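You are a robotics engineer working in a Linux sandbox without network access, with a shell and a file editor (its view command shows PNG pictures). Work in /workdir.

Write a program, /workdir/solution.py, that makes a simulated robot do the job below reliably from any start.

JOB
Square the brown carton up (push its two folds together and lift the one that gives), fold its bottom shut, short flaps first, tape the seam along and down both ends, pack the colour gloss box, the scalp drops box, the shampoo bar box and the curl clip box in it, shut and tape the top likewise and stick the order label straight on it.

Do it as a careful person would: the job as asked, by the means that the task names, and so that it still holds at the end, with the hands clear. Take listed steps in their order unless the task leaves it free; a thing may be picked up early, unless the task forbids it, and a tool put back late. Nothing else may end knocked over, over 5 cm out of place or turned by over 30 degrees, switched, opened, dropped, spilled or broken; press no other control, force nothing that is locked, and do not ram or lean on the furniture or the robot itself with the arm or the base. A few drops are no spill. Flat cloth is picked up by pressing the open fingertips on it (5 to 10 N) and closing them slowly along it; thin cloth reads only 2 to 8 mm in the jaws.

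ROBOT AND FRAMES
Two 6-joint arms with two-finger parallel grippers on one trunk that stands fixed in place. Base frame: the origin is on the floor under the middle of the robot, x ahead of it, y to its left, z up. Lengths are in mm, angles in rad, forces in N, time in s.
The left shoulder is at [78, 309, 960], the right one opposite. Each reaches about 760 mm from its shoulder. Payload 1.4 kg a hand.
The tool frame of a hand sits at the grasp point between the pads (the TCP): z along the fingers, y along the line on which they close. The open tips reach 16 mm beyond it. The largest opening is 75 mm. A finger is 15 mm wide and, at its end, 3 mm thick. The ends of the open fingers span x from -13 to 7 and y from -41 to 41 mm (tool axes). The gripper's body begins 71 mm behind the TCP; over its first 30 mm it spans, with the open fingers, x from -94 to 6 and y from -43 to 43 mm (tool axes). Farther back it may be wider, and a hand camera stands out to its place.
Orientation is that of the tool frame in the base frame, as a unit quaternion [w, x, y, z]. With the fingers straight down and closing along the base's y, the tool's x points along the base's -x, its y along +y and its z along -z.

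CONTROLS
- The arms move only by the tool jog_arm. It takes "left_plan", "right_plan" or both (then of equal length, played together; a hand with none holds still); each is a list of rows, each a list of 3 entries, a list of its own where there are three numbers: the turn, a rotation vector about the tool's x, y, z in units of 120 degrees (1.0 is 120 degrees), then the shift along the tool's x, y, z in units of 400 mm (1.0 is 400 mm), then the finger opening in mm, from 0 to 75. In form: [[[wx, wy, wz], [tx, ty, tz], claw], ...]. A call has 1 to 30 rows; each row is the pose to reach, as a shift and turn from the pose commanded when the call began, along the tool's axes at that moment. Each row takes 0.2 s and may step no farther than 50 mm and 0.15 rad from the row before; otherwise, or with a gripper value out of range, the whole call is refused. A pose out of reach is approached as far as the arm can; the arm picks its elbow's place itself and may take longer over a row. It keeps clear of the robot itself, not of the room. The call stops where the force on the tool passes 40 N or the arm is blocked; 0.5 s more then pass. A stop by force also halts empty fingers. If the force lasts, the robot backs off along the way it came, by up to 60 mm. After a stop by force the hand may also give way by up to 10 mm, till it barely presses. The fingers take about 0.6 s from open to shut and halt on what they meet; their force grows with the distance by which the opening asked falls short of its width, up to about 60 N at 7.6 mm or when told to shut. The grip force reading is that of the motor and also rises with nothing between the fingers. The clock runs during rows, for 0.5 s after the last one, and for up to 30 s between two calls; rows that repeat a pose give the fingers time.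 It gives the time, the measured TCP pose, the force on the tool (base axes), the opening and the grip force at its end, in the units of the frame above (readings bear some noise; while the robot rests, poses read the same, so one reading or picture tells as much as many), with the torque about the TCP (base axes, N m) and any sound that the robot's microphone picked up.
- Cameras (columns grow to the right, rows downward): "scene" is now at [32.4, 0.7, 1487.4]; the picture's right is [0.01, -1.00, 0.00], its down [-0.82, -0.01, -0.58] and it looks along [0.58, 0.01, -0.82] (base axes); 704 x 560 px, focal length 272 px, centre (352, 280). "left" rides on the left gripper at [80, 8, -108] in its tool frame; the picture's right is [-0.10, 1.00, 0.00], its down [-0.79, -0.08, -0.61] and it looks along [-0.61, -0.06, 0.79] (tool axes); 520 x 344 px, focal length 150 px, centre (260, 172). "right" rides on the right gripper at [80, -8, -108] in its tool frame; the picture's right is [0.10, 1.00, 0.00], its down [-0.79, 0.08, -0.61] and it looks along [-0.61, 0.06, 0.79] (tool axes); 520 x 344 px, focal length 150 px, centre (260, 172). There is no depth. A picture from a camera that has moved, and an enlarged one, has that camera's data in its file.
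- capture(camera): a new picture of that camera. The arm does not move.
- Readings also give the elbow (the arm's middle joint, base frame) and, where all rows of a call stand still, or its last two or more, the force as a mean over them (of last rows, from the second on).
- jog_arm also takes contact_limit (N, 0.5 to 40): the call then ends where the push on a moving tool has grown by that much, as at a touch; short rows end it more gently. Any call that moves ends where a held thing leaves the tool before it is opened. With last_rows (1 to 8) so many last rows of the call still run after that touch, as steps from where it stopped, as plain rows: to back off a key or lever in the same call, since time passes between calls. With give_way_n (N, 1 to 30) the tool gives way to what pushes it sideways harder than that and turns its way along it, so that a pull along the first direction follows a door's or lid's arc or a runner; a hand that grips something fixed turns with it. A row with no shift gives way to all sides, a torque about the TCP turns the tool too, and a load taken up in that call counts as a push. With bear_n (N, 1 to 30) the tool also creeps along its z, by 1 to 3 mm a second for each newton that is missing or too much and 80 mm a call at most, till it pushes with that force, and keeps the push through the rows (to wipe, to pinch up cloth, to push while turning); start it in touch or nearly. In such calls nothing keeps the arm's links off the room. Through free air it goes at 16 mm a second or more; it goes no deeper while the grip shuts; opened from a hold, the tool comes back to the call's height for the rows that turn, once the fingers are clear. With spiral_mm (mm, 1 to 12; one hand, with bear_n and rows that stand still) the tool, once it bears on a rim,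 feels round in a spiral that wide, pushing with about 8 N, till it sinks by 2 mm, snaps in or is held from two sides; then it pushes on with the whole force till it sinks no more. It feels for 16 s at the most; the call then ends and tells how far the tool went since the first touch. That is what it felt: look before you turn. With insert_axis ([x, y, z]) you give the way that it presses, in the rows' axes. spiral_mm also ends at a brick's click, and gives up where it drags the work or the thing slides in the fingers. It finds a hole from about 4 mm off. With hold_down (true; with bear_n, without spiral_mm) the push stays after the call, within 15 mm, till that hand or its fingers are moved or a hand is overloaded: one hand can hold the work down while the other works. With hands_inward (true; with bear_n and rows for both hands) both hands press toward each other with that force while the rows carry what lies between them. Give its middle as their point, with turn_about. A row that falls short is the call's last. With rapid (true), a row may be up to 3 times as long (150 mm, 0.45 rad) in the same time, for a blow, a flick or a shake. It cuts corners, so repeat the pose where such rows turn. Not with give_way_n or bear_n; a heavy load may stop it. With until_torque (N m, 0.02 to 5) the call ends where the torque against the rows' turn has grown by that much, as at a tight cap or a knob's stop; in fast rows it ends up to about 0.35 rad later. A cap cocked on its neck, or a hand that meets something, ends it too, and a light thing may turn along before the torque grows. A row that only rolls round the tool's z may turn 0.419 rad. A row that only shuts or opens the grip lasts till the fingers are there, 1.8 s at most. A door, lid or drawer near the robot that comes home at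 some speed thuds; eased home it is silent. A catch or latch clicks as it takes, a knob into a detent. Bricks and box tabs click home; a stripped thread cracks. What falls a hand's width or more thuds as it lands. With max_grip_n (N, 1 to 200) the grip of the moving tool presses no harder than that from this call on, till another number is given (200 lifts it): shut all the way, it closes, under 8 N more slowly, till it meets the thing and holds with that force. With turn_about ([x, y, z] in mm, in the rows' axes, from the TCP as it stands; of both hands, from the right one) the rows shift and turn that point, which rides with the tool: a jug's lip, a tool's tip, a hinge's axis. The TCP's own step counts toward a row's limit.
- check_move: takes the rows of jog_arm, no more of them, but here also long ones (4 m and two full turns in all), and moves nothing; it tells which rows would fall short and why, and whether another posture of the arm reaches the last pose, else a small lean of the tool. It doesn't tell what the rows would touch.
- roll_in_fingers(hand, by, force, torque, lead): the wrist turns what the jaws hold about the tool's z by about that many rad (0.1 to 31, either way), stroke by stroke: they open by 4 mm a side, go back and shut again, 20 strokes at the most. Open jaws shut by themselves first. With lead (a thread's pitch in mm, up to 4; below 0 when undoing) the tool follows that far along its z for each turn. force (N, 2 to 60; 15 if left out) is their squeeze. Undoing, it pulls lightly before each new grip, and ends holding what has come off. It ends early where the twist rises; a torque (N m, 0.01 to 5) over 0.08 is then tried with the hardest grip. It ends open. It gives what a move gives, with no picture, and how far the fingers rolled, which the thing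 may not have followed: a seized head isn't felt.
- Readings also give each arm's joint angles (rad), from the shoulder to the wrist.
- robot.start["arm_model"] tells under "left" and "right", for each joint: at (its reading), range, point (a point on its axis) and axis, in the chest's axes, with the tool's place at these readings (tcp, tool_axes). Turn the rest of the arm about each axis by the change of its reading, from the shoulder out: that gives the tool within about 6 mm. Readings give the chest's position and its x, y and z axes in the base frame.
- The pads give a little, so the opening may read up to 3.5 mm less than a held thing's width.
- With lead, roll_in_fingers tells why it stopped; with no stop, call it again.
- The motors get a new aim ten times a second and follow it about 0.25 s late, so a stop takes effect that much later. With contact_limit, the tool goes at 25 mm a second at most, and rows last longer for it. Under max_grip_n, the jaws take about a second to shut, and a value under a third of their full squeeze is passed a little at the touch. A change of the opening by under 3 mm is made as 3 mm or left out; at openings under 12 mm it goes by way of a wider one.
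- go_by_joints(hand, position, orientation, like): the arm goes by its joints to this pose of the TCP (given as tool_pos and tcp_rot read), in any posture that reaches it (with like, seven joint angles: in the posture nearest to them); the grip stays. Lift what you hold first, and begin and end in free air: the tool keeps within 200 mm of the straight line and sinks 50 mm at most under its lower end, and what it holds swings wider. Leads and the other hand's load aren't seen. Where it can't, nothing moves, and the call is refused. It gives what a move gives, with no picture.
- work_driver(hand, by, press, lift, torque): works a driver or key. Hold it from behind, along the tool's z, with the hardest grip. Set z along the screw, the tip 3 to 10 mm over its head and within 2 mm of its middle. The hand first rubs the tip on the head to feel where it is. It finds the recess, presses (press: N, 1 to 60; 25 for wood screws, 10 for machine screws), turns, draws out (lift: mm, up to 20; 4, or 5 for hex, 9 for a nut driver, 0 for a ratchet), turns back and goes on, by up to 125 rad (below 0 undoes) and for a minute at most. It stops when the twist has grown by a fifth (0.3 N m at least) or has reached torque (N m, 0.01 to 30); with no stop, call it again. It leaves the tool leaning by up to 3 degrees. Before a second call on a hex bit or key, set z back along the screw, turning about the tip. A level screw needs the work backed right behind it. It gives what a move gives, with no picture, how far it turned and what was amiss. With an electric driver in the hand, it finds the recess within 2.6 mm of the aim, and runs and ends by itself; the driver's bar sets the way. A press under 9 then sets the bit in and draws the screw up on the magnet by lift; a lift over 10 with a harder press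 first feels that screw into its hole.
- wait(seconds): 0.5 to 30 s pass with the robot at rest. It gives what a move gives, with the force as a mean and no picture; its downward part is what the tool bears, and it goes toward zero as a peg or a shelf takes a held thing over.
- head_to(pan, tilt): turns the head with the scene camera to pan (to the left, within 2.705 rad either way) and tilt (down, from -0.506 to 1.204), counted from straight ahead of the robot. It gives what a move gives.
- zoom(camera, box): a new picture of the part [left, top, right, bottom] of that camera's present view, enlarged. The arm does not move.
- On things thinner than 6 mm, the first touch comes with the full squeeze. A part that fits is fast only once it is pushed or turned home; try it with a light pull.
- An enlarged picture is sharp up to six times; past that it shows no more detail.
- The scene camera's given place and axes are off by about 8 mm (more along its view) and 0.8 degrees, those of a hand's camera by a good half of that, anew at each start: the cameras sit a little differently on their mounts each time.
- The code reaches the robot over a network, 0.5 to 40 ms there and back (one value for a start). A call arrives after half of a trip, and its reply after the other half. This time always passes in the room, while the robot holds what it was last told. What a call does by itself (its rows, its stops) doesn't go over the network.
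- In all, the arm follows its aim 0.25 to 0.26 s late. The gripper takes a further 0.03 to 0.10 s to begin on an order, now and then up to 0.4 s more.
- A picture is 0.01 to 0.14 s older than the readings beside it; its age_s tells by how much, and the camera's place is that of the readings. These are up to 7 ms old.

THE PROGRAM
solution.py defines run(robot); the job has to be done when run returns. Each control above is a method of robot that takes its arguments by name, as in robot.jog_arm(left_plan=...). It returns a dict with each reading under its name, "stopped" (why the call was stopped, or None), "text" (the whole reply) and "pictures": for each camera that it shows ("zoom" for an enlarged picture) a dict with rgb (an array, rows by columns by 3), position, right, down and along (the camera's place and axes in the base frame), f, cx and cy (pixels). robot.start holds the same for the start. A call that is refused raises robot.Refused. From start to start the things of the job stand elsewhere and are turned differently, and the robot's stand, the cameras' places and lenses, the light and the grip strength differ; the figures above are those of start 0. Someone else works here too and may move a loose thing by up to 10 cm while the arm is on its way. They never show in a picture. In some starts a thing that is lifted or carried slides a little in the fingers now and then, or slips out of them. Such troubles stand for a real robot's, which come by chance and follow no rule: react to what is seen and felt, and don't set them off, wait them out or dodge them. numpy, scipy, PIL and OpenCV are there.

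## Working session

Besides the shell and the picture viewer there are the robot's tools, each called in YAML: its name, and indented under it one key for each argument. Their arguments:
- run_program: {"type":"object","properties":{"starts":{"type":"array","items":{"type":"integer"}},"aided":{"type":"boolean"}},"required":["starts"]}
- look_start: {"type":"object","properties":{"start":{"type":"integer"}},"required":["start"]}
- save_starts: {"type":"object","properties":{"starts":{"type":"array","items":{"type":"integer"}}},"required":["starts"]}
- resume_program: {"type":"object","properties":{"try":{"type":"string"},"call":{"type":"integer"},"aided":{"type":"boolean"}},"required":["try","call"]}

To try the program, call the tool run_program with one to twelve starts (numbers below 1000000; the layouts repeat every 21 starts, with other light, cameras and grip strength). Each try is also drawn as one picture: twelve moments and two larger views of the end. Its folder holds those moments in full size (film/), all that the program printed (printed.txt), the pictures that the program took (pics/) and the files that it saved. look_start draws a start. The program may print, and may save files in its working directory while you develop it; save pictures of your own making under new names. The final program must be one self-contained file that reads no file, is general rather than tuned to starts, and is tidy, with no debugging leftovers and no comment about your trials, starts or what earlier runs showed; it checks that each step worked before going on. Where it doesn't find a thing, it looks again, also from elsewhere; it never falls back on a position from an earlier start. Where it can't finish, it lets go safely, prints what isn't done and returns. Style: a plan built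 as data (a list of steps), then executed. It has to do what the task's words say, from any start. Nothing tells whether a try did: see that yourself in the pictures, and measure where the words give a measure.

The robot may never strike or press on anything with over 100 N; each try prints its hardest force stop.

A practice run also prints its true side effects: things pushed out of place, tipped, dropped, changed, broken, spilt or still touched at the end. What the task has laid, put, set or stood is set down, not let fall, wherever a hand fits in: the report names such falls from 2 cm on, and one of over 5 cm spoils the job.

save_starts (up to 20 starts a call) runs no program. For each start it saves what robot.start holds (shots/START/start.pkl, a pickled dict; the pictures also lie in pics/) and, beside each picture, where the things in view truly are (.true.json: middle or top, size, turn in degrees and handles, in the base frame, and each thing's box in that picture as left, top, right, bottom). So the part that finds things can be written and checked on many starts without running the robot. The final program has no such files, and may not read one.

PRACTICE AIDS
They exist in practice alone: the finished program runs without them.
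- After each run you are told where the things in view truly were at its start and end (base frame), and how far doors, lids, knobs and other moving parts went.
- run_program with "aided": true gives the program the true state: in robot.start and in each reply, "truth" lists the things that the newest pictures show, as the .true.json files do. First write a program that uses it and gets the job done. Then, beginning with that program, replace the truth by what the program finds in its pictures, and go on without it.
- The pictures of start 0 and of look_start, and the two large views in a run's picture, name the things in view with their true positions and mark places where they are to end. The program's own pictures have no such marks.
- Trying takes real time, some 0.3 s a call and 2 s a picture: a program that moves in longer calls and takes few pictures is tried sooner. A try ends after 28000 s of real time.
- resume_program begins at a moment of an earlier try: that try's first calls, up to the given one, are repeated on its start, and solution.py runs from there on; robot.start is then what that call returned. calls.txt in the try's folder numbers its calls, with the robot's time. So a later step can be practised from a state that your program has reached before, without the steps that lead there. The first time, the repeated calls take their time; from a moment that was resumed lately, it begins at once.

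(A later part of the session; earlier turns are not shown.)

View /workdir/v/a.png

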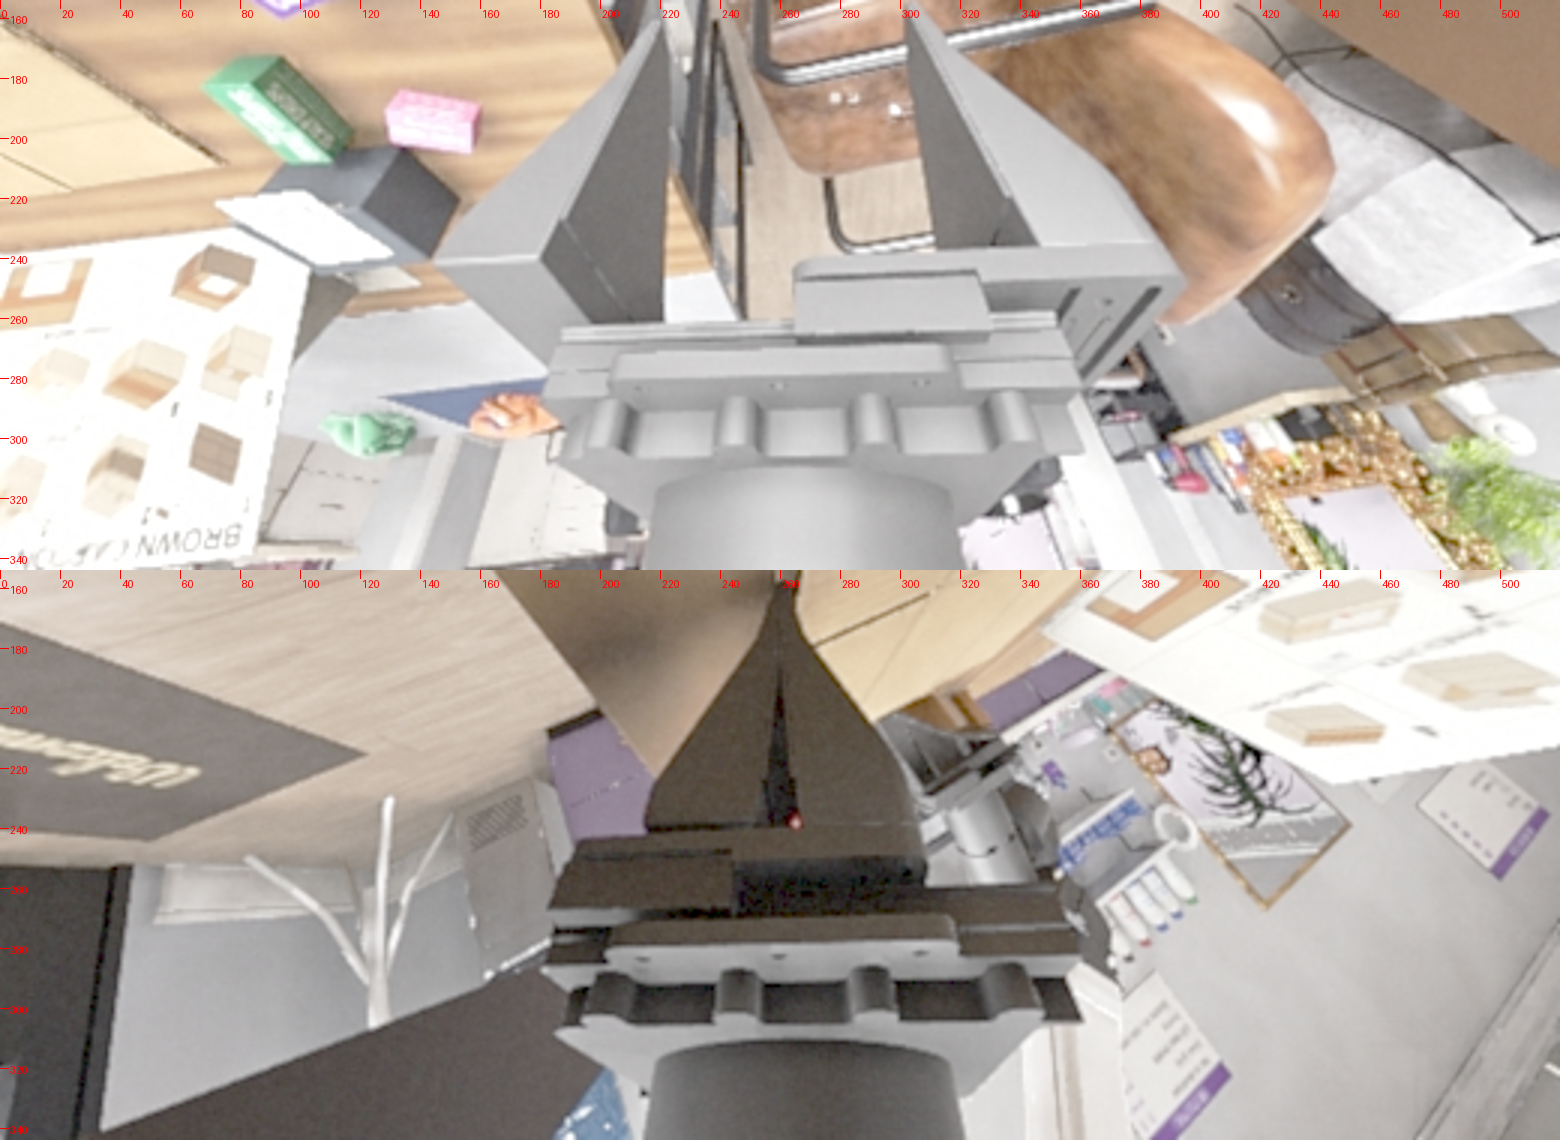

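```bash
cd /workdir; ls dev runs; cat dev/core.py
```

```text
dev:
core.py
e1.py
e10.py
e11.py
e12.py
e13.py
e13b.py
e14.py
e2.py
e3.py
e4.py
e5.py
e6.py
e7.py
e8.py
e9.py
fit.py
ik.py
kin.py
last.sh
lib0.py
mk.sh
mont.py
reach.py
reach2.py
vis.py

runs:
002_start1
003_start11
004_start11
005_start11
006_start11
007_start12
008_start12
009_start12
010_start12
011_start12
012_start12
013_start12
014_start12
015_start12
016_start12
017_start12
018_start12
019_start12
020_start12
021_start12
022_start12
023_start12
import json
import numpy as np
import cv2
from scipy.spatial.transform import Rotation

np.set_printoptions(precision=1, suppress=True, linewidth=200)
EX, EY, EZ = np.eye(3)
DOWN = np.diag([-1.0, 1.0, -1.0])
SIDE = {"left": 1, "right": -1}
LOW = np.array([-2.583, -1.536, 0.30, -1.536, 0.035, -2.059])
HIGH = np.array([3.019, 2.059, 3.054, 1.536, 3.107, 2.059])
STIFFNESS = np.array([80.0, 80.0, 80.0, 10.0, 10.0, 10.0])
FRICTION = np.radians([0.42, 1.3, 1.3, 1.4, 1.0, 0.7])
UPPER_ARM, FOREARM, FOREARM_RISE = 264.0, np.hypot(245, 60), np.arctan2(60, 245)
TIP = 16.0


def P(*a):
    with open('out.txt', 'a') as f: print(*a, file=f)


def vec(*a):
    return np.array(a, float)
V = vec


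def unit(v):
    v = np.asarray(v, float)
    return v / np.linalg.norm(v)


def rot(axis, degrees):
    return Rotation.from_rotvec(unit(axis) * np.radians(degrees)).as_matrix()


def rotvec(R):
    return Rotation.from_matrix(R).as_rotvec()


def frame(z, x=None, y=None):
    z = unit(z)
    if x is None:
        x = np.cross(y, z)
    x = unit(x - z * (z @ x))
    return np.column_stack([x, np.cross(z, x), z])


def inverse(hand, p, R):
    """Joint angles for a tool pose; beyond reach the elbow angle comes out under its limit."""
    s = SIDE[hand]
    z = R[:, 2]
    w = p - 166.3 * z - 44 * R[:, 0] - vec(60, 300 * s, 960)
    yaw = np.arctan2(w[1], w[0])
    out, across = vec(np.cos(yaw), np.sin(yaw), 0), vec(-np.sin(yaw), np.cos(yaw), 0)
    pitch = np.arctan2(-z[2], z @ out)
    r, h = np.hypot(w[0], w[1]) - 20 - 74 * np.cos(pitch), w[2] + 74 * np.sin(pitch)
    span = np.hypot(r, h)
    shoulder = np.arctan2(r, h) - np.arccos(np.clip((UPPER_ARM**2 + span**2 - FOREARM**2) / (2 * UPPER_ARM * span), -1, 1))
    fore = FOREARM_RISE - np.arctan2(h - UPPER_ARM * np.cos(shoulder), r - UPPER_ARM * np.sin(shoulder))
    elbow = fore - shoulder + np.pi / 2 - max(0.0, span - UPPER_ARM - FOREARM) / 100
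    x0 = -np.sin(pitch) * out - np.cos(pitch) * EZ
    roll = np.arctan2(R[:, 0] @ np.cross(z, x0), R[:, 0] @ x0)
    return vec(-s * yaw, shoulder, elbow, pitch - fore, np.pi / 2 + s * np.arcsin(np.clip(z @ across, -1, 1)), -s * roll)


def turn_x(a):
    c, s = np.cos(a), np.sin(a)
    return np.array([[1, 0, 0], [0, c, -s], [0, s, c]])


def turn_y(a):
    c, s = np.cos(a), np.sin(a)
    return np.array([[c, 0, s], [0, 1, 0], [-s, 0, c]])


def turn_z(a):
    c, s = np.cos(a), np.sin(a)
    return np.array([[c, -s, 0], [s, c, 0], [0, 0, 1]])


def chain(hand, q):
    """Tool position and axes, and a point on and the direction of each joint's axis."""
    s = SIDE[hand]
    R0 = turn_z(-s * q[0])
    R1 = R0 @ turn_y(q[1])
    R2 = R1 @ turn_y(q[2] - np.pi / 2)
    R3 = R2 @ turn_y(q[3])
    R4 = R3 @ turn_z(s * (q[4] - np.pi / 2))
    R5 = R4 @ turn_x(-s * q[5])
    base = vec(60, 300 * s, 960)
    shoulder = base + 20 * R0[:, 0]
    elbow = shoulder + UPPER_ARM * R1[:, 2]
    wrist = elbow + R2 @ vec(245, 0, 60)
    hub = wrist + 74 * R3[:, 0]
    tcp = hub + R5 @ vec(166.3, 0, -44)
    axes = np.array([-s * EZ, R0[:, 1], R0[:, 1], R0[:, 1], s * R3[:, 2], -s * R4[:, 0]])
    return tcp, np.column_stack([-R5[:, 2], R5[:, 1], R5[:, 0]]), np.array([base, shoulder, elbow, wrist, hub, hub]), axes


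def jacobian(hand, q):
    tcp, _, points, axes = chain(hand, q)
    return np.vstack([np.cross(axes, tcp - points).T / 1000, axes.T])


def margin(hand, p, R):
    q = inverse(hand, p, R)
    return min((q - LOW).min(), (HIGH - q).min())


def project(pic, X):
    d = np.asarray(X, float) - pic["position"]
    z = d @ pic["along"]
    return np.stack([pic["cx"] + pic["f"] * (d @ pic["right"]) / z, pic["cy"] + pic["f"] * (d @ pic["down"]) / z], -1)


class Way:
    """A waypoint: TCP position, tool axes, opening, and the force and torque to exert there. None keeps the last."""

    def __init__(self, p=None, R=None, grip=None, force=None, torque=None):
        self.p, self.R, self.grip, self.force, self.torque = p, R, grip, force, torque

    def after(self, last):
        return Way(*(getattr(last, k) if getattr(self, k) is None else getattr(self, k) for k in ("p", "R", "grip", "force", "torque")))

    def toward(self, other, f):
        R = self.R @ Rotation.from_rotvec(rotvec(self.R.T @ other.R) * f).as_matrix()
        return Way(self.p + f * (other.p - self.p), R, other.grip, self.force + f * (other.force - self.force), self.torque + f * (other.torque - self.torque))


def tip(p, R, grip=None, force=None, torque=None):
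    return Way(p - TIP * R[:, 2], R, grip, force, torque)


class Arm:
    def __init__(self, hand, reading):
        self.hand = hand
        self.read(reading)
        self.command = self.q.copy()
        self.band = np.array([-FRICTION, FRICTION])
        self.way = np.zeros(6, int)
        self.payload = (0.0, np.zeros(3))
        self.goal = Way(self.p, self.R, 75.0 if self.width > 70 else 0.0, np.zeros(3), np.zeros(3))

    def read(self, reading):
        w, x, y, z = reading[self.hand + "_tcp_rot"]
        self.p, self.R = vec(*reading[self.hand + "_tool_pos"]), Rotation.from_quat([x, y, z, w]).as_matrix()
        self.q = np.delete(reading[self.hand + "_joint angles"], 2)
        self.width = reading[self.hand + "_width"]

    def load(self, way, q):
        weight, centre = self.payload
        return jacobian(self.hand, q).T @ np.r_[way.force + weight * EZ, way.torque + np.cross(way.R @ centre / 1000, weight * EZ)] / STIFFNESS

    def commands(self, ways):
        """Joint commands that lead the ways by what friction and the wanted force take."""
        at, out = self.q.copy(), []
        for way in ways:
            q = inverse(self.hand, way.p, way.R)
            moves = np.abs(q - at) > 0.0015
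            self.way = np.where(moves, np.sign(q - at), self.way).astype(int)
            at = np.where(moves, q, at)
            lead = np.where(self.way > 0, self.band[1], np.where(self.way < 0, self.band[0], 0))
            out.append(np.clip(at + lead + self.load(way, q), LOW + 0.015, HIGH - 0.015))
        return out

    def learn(self, before):
        """After a move through free air: take the lag of each joint that slid as its friction."""
        lag = self.command - self.q - self.load(self.goal, self.q)
        for j in range(6):
            short = (inverse(self.hand, self.goal.p, self.goal.R)[j] - self.q[j]) * self.way[j] > 0
            if self.way[j] and (short or abs(self.q[j] - before[j]) > 0.003):
                self.band[int(self.way[j] > 0), j] = self.way[j] * np.clip(self.way[j] * lag[j], 0, 2.2 * FRICTION[j])

    def wrench(self):
        return np.linalg.solve(jacobian(self.hand, self.q).T, STIFFNESS * (self.command - self.q))


class Bot:
    def __init__(self, robot):
        self.robot = robot
        self.last = robot.start if "left_tool_pos" in robot.start else robot.wait(seconds=0.5)
        self.arms = {h: Arm(h, self.last) for h in SIDE}
        self.left, self.right = self.arms["left"], self.arms["right"]
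        self.scene = None

    def take(self, reply):
        self.last = reply
        for arm in self.arms.values():
            arm.read(reply)

    def swing(self, hand, p, R):
        arm = self.arms[hand]
        x, y, z, w = Rotation.from_matrix(R).as_quat()
        arm.command = inverse(hand, p, R)
        self.take(self.robot.go_by_joints(hand=hand, position=[float(v) for v in p], orientation=[float(w), float(x), float(y), float(z)], like=np.insert(arm.command, 2, 0).tolist()))
        arm.goal = Way(p, R, force=np.zeros(3), torque=np.zeros(3)).after(arm.goal)
        arm.way[:] = 0

    def sweep(self, hand, way, start=None):
        """Waypoints to a pose along a straight line in joint space."""
        start = start or self.arms[hand].goal
        a, b = inverse(hand, start.p, start.R), inverse(hand, way.p, way.R)
        n = int(np.abs(b - a).max() / 0.08) + 1
        return [Way(*chain(hand, a + (b - a) * k / n)[:2], way.grip) for k in range(1, n)] + [way]

    def play(self, rows, **options):
        """Send joint commands with openings, cut up to suit the limits of a row and of a call."""
        hands = list(rows)
        poses = {h: [chain(h, self.arms[h].command)[:2] + (None, self.arms[h].command)] for h in hands}
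        for i in range(len(rows[hands[0]])):
            parts = 1
            for h in hands:
                p, R = chain(h, rows[h][i][0])[:2]
                parts = max(parts, int(np.linalg.norm(p - poses[h][-1][0]) / 46) + 1, int(np.linalg.norm(rotvec(poses[h][-1][1].T @ R)) / 0.14) + 1)
            for h in hands:
                start, (end, grip) = poses[h][-1][3], rows[h][i]
                for k in range(1, parts + 1):
                    q = start + (end - start) * k / parts
                    poses[h].append(chain(h, q)[:2] + (grip, q))
        done, total = 0, len(poses[hands[0]]) - 1
        while done < total:
            n = 1
            while n < 30 and done + n < total and all(np.trace(poses[h][done][1].T @ poses[h][done + n + 1][1]) > -0.5 for h in hands):
                n += 1
            plans = {}
            for h in hands:
                p0, R0 = poses[h][done][:2]
                plans[h + "_plan"] = [[(rotvec(R0.T @ R) / np.radians(120)).tolist(), (R0.T @ (p - p0) / 400).tolist(), float(g)] for p, R, g, _ in poses[h][done + 1:done + n + 1]]
            self.take(self.robot.jog_arm(**plans, **options))
            done += n
            for h in hands:
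                self.arms[h].command = self.arms[h].q.copy() if self.last["stopped"] else poses[h][done][3]
            if self.last["stopped"]:
                P('STOP', self.last["text"][:300])
                return False
        return True

    def move(self, left=None, right=None, step=35, turn=7, hold=0, exact=0, tag='', **options):
        paths = {}
        for h, ways in (("left", left), ("right", right)):
            if ways is not None:
                paths[h] = [self.arms[h].goal]
                for way in ways if isinstance(ways, list) else [ways]:
                    paths[h].append(way.after(paths[h][-1]))
        legs = max(map(len, paths.values()))
        fine = {h: [] for h in paths}
        for path in paths.values():
            path += path[-1:] * (legs - len(path))
        for i in range(1, legs):
            n = int(np.ceil(max(max(np.linalg.norm(w[i].p - w[i - 1].p) / step, np.degrees(np.linalg.norm(rotvec(w[i - 1].R.T @ w[i].R))) / turn,
                                    np.linalg.norm(w[i].force - w[i - 1].force) / 3, 1) for w in paths.values()) - 1e-6))
            for h, w in paths.items():
                fine[h] += [w[i - 1].toward(w[i], k / n) for k in range(1, n + 1)]
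        for h in fine:
            m = min(margin(h, w.p, w.R) for w in fine[h])
            if m < 0.03: P('!! reach', tag, h, round(m, 2))
        for attempt in range(exact + 1):
            rows, before = {}, {}
            for h, ways in fine.items():
                arm = self.arms[h]
                before[h] = arm.q.copy()
                ways = ways + ways[-1:] * (max(hold, 2) if exact else hold)
                rows[h] = list(zip(arm.commands(ways), (w.grip for w in ways)))
                arm.goal = ways[-1]
            ok = self.play(rows, **options)
            if not ok or not exact:
                break
            for h in fine:
                self.arms[h].learn(before[h])
            if all(np.linalg.norm(self.arms[h].p - self.arms[h].goal.p) < 1.5 and np.linalg.norm(rotvec(self.arms[h].R.T @ self.arms[h].goal.R)) < 0.012 for h in fine):
                break
            fine = {h: ways[-1:] for h, ways in fine.items()}
        if tag: self.say(tag + (f'({attempt})' if exact else ''), list(fine))
        self.dump()
        return ok

    # ---- development aids
    def dump(self):
        self.calls = getattr(self, 'calls', 0)
        with open('state.jsonl', 'a') as f:
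            f.write(json.dumps(dict(t=self.last['t'], arms={h: dict(command=a.command.tolist(), band=a.band.tolist(), way=a.way.tolist(), q=a.q.tolist(), payload=[a.payload[0],a.payload[1].tolist()], goal=[np.asarray(getattr(a.goal, k)).tolist() for k in ("p", "R", "grip", "force", "torque")]) for h, a in self.arms.items()})) + '\n')

    def restore(self, state):
        for h, s in state['arms'].items():
            a = self.arms[h]; a.command = np.array(s['command']); a.band = np.array(s['band']); a.way = np.array(s['way'])
            if 'payload' in s: a.payload = (s['payload'][0], np.array(s['payload'][1]))
            g = s['goal']; a.goal = Way(np.array(g[0]), np.array(g[1]), g[2], np.array(g[3]), np.array(g[4]))

    def say(self, tag, hands=SIDE):
        for h in hands:
            a = self.arms[h]
            P(f"{tag} t={self.last['t']} {h[0]} p={a.p} e={a.p - a.goal.p} re={np.degrees(rotvec(a.R @ a.goal.R.T))} F={np.array(self.last[h + '_force'])} w={a.width}")

    def head(self, pan, tilt):
        self.take(self.robot.head_to(pan=pan, tilt=tilt)); self.scene = None

    def cap(self, cam='scene'):
        r = self.robot.capture(camera=cam); self.truth = r.get('truth'); p = r['pictures'][cam]
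        if cam == 'scene': self.scene = p
        else: self.hand = p
        return p

    def zoom(self, X, size, cam='scene', base=None):
        if base is None:
            base = (self.scene if self.scene is not None else self.cap()) if cam == 'scene' else self.cap(cam)
        u, v = project(base, X); H, W = base['rgb'].shape[:2]
        w = min(W, size * base['f'] / ((np.array(X) - base['position']) @ base['along'])); h = w * H / W
        u = np.clip(u, w / 2, W - w / 2); v = np.clip(v, h / 2, H - h / 2)
        r = self.robot.zoom(camera=cam, box=[int(u - w / 2), int(v - h / 2), int(u + w / 2), int(v + h / 2)])
        self.truth = r.get('truth')
        return r['pictures']['zoom']

    def thing(self, name):
        for t in self.truth or []:
            if t['name'] == name: return t

    def tell(self, *keys):
        P('   T', '; '.join(t['name'].replace('brown carton', '').replace(' bottom flap', '_b').replace(' top flap', '_t') + ' ' + (str(t['now']) if 'now' in t else str([t.get(k) for k in ('centre', 'yaw', 'tilt')])) for t in sorted(self.truth or [], key=lambda t: t['name']) if any(k in t['name'] for k in keys) and 'inside' not in t['name']))
```

```bash
cd /workdir; cat dev/mk.sh dev/last.sh; cat dev/e9.py; cat dev/e10.py; cat dev/e14.py; cat dev/reach2.py
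```

```text
#!/bin/bash
# mk.sh files... ; env ST="run call" embeds the arm state of that moment as STATE
cat /workdir/dev/core.py "$@" > /workdir/solution.py
if [ -n "$ST" ]; then python3 - $ST >> /workdir/solution.py <<'PY'
import sys,json,glob
d=glob.glob(f'/workdir/runs/{sys.argv[1]}*')[0]; t=float(sys.argv[2])
S=[json.loads(l) for l in open(d+'/state.jsonl')]
s=[x for x in S if x['t']<=t+0.06][-1]
print('\nSTATE=',repr(s))
c=[l.split() for l in open(d+'/calls.txt')]
c=[x for x in c if x[0].isdigit() and abs(float(x[1])-s['t'])<0.16 and x[3] in('jog_arm','go_by_joints')]
print('resume',d.split('/')[-1],c,file=sys.stderr)
PY
fi
date
#!/bin/bash
# usage: last.sh ncols scale [first count] ; montage of zooms of last run
d=$(ls -d /workdir/runs/*/ | tail -1); [ -n "$RUN" ] && d=/workdir/runs/$RUN/
python3 - "$d" "$@" <<'PY'
import sys,glob,os
from PIL import Image, ImageDraw
d=sys.argv[1]; n=int(sys.argv[2]); s=float(sys.argv[3])
fs=sorted(glob.glob(d+'pics/*zoom.png'))
if len(sys.argv)>4:
    a=int(sys.argv[4]); fs=fs[a:]
    if len(sys.argv)>5: fs=fs[:int(sys.argv[5])]
w=int(704*s); h=max(int(w*Image.open(f).height/Image.open(f).width) for f in fs)
W=Image.new('RGB',(w*n,h*((len(fs)+n-1)//n)))
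for j,f in enumerate(fs):
    im=Image.open(f).convert("RGB"); im=im.rotate(180) if im.width==520 and os.environ.get("FLIP") else im; im=im.resize((w,int(im.height*w/im.width)),Image.LANCZOS); ImageDraw.Draw(im).text((3,3),f.split('/')[-1][:-9],fill=(0,255,255))
    W.paste(im,(w*(j%n),h*(j//n)))
W.save('/workdir/v/a.png'); print(d,len(fs))
PY
def run(robot):
    b=Bot(robot)
    b.head(-0.35,1.0)
    b.swing('left',V(330,150,950),DOWN); b.swing('right',V(330,-300,950),DOWN)
    A=V(440,-35,740); B=V(440,-255,740); C=V(440,-405,740)
    E=V(316,-135,740)
    def arc(ph,r=146): 
        a=np.radians(ph); return B+V(0,-r*np.cos(a),r*np.sin(a))
    RL=frame(V(0.5,-0.4,-1),y=EX); RR=rot(EX,25)@DOWN
    b.move(left=tip(E+V(-20,0,80),RL,0),right=tip(C+V(0,-20,80),RR,0))
    b.move(left=tip(E+V(-10,0,10),RL),right=tip(C+V(0,-20,10),RR),exact=1)
    b.move(left=tip(E+V(-10,0,0),RL,force=V(0,0,-2)),right=tip(C+V(0,-20,0),RR,force=V(0,0,-2)),hold=2,tag='table')
    z0=b.left.p[2]+16*RL[2,2]-740; P('z0',z0)
    for x in (-10,0,6,10,14):
        b.move(left=tip(E+V(x,0,z0+6.5),RL,force=V(0,0,0)),exact=3,tag='up')
    b.move(left=tip(E+V(15,0,z0+3),RL,force=V(1,0,-12)),hold=2,tag='press')
    b.zoom(b.left.p,70,'left')
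    b.move(right=tip(C+V(0,8,0),RR,force=V(0,2,-1)),step=4,hold=2,tag='touch')
    for ph,tl in ((6,25),(13,32),(21,45)):
        b.move(right=tip(arc(ph,141),rot(EX,tl)@DOWN,force=V(0,3,1)),step=4,turn=3,hold=2,tag=f'a{ph}')
        b.zoom(B+V(-30,0,40),480); b.tell('left wall','front bottom')
    b.zoom(b.left.p,70,'left')
    b.move(right=tip(arc(19,136),rot(EX,50)@DOWN,force=V(0,0,0)),step=4,turn=3,hold=2,tag='prop')
    b.move(left=tip(E+V(-20,0,25),RL,force=V(0,0,0)),step=8,hold=2)
    b.zoom(B+V(-30,0,40),480); b.tell('left wall','front bottom')
    RA=rot(EX,-40)@DOWN
    b.move(left=[tip(E+V(0,80,110),RA),tip(A+V(0,15,70),RA),tip(A+V(0,15,5),RA)],exact=1)
    b.move(left=tip(A+V(0,0,-3),RA,force=V(0,0,-5)),step=5,hold=2,tag='A')
    b.zoom(B+V(-30,0,40),480); b.tell('left wall','front bottom')
    for ph in (35,55,75,90,105):
        b.move(right=tip(arc(ph-4,136),rot(EX,50)@DOWN,force=V(0,1,0)),step=8,hold=2,tag=str(ph))
        b.zoom(B+V(-30,0,60),520); b.tell('left wall','front bottom')
    b.move(right=tip(arc(75,150),b.right.goal.R,force=V(0,0,0)),step=6,hold=2)
    b.zoom(B+V(-30,0,60),520); b.tell('left wall','front bottom')
def run(robot):
    b=Bot(robot); b.restore(STATE)
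    B=V(447,-259,740); E=V(316,-135,740)
    def arc(ph,r=146): 
        a=np.radians(ph); return B+V(0,-r*np.cos(a),r*np.sin(a))
    RR=frame(V(0.3,0.7,-0.7),x=-EX)
    def see():
        b.zoom(B+V(-30,30,60),520); b.tell('left wall','front bottom','left bottom')
    for ph,r in ((30,135),(42,125),(60,120),(80,120),(100,120)):
        b.move(right=tip(arc(ph,r),RR,force=V(0,3 if ph<50 else 1,1)),step=6,turn=3,hold=1,tag=str(ph))
        see()
    for ph,r in ((85,120),(70,120),(55,120)):
        b.move(right=tip(arc(ph,r),RR,force=V(0,0,0)),step=6,turn=3,hold=1,tag=str(ph))
        see()
    robot.wait(seconds=10); see()
    for ph,r in ((90,120),(110,120),(125,125)):
        b.move(right=tip(arc(ph,r),RR,force=V(0,1,0)),step=6,turn=3,hold=1,tag=str(ph))
    see()
    for ph,r in ((100,120),(80,120),(55,120)):
        b.move(right=tip(arc(ph,r),RR,force=V(0,0,0)),step=6,turn=3,hold=1,tag=str(ph))
        see()
def hold(hand,a,alpha,beta,cam):
    s=SIDE[hand]; f=np.cross(a,EZ); al=np.radians(alpha)
    along=rot(a,beta)@f
    z=-s*a*np.cos(al)+along*np.sin(al)
    return frame(z,x=-s*a*cam)
def run(robot):
    b=Bot(robot); b.restore(STATE)
    B=V(447,-255,740); E=V(316,-135,740)
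    def arc(ph,r=120,x=0): 
        a=np.radians(ph); return B+V(x,-r*np.cos(a),r*np.sin(a))
    RR=frame(V(0.3,0.7,-0.7),x=-EX)
    def see():
        b.zoom(B+V(-30,110,110),620); b.tell('right wall','flap'); P(b.thing('brown carton'))
    b.move(right=tip(arc(120,105),RR,force=V(0,0,0)),step=10,hold=1)
    robot.wait(seconds=8)
    b.move(right=tip(arc(98,85,-20),RR),step=10,hold=1); 
    b.move(left=[tip(E+V(-15,0,15),b.left.goal.R,force=V(0,0,0)),tip(E+V(-40,60,120),b.left.goal.R)],step=15); see()
    a=rot(EZ,94)@EX; f=np.cross(a,EZ); c=V(446,-137,815)
    RL=hold('left',a,25,40,-1); off=-20*f+10*EZ
    b.move(left=b.sweep('left',tip(c+off+a*160+V(0,0,70),RL,75)))
    b.move(left=tip(c+off+a*135,RL),exact=1,tag='L'); see()
    b.move(left=tip(c+off+a*112,RL,force=-4*a),right=tip(c+off-a*112,RR,force=4*a),step=4,hold=2,tag='squeeze'); see()
    L=[];Rr=[]
    for k,lift in ((0,30),(20,60),(45,85),(70,80),(90,70)):
        Q=rot(a,k); m=c+lift*EZ+Q@off
        b.move(left=tip(m+a*112,Q@RL,force=-4*a+.5*EZ),right=tip(m-a*112,RR,force=4*a+.5*EZ),step=10,turn=4,hold=1,tag=str(k)); see()
    m=c+46*EZ+Q@off
    b.move(left=tip(m+a*112,Q@RL,force=-4*a),right=tip(m-a*112,RR,force=4*a),step=4,hold=2,tag='down'); see()
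    b.move(left=tip(m+a*135,Q@RL,force=0*a),right=tip(m-a*135,RR,force=0*a),step=4,hold=2,tag='off'); see()
import sys; sys.path.insert(0,'/workdir/dev')
from core import *
def hold(hand,a,alpha,beta,cam):
    s=SIDE[hand]; f=np.cross(a,EZ); al=np.radians(alpha)
    along=rot(a,beta)@f
    z=-s*a*np.cos(al)+along*np.sin(al)
    return frame(z,x=-s*a*cam)
def best(hand,c,psi,top=124,hz=95):
    a=rot(EZ,psi)@EX; f=np.cross(a,EZ); s=SIDE[hand]; out=[]
    for cam in (1,-1):
      for alpha in range(20,80,10):
        if cam<0 and alpha>35: continue
        for beta in range(-10,41,10):
            R=hold(hand,a,alpha,beta,cam); m=9
            for k,lift in ((0,0),(20,60),(45,80),(70,75),(90,top-75)):
                Q=rot(a,k); ctr=V(c[0],c[1],740+75+lift)
                p=ctr+Q@(s*112*a-20*f+(hz-75)*EZ)
                w=tip(p,Q@R); m=min(m,margin(hand,w.p,w.R))
            out.append((round(float(m),2),alpha,beta,cam))
    return max(out)
if __name__=='__main__':
  for psi in (75,90,105,120,135):
    for c in ((400,-130),(400,-300),(470,-200),(540,-150),(540,-320)):
        print(psi,c,best('left',c,psi),best('right',c,psi))
```

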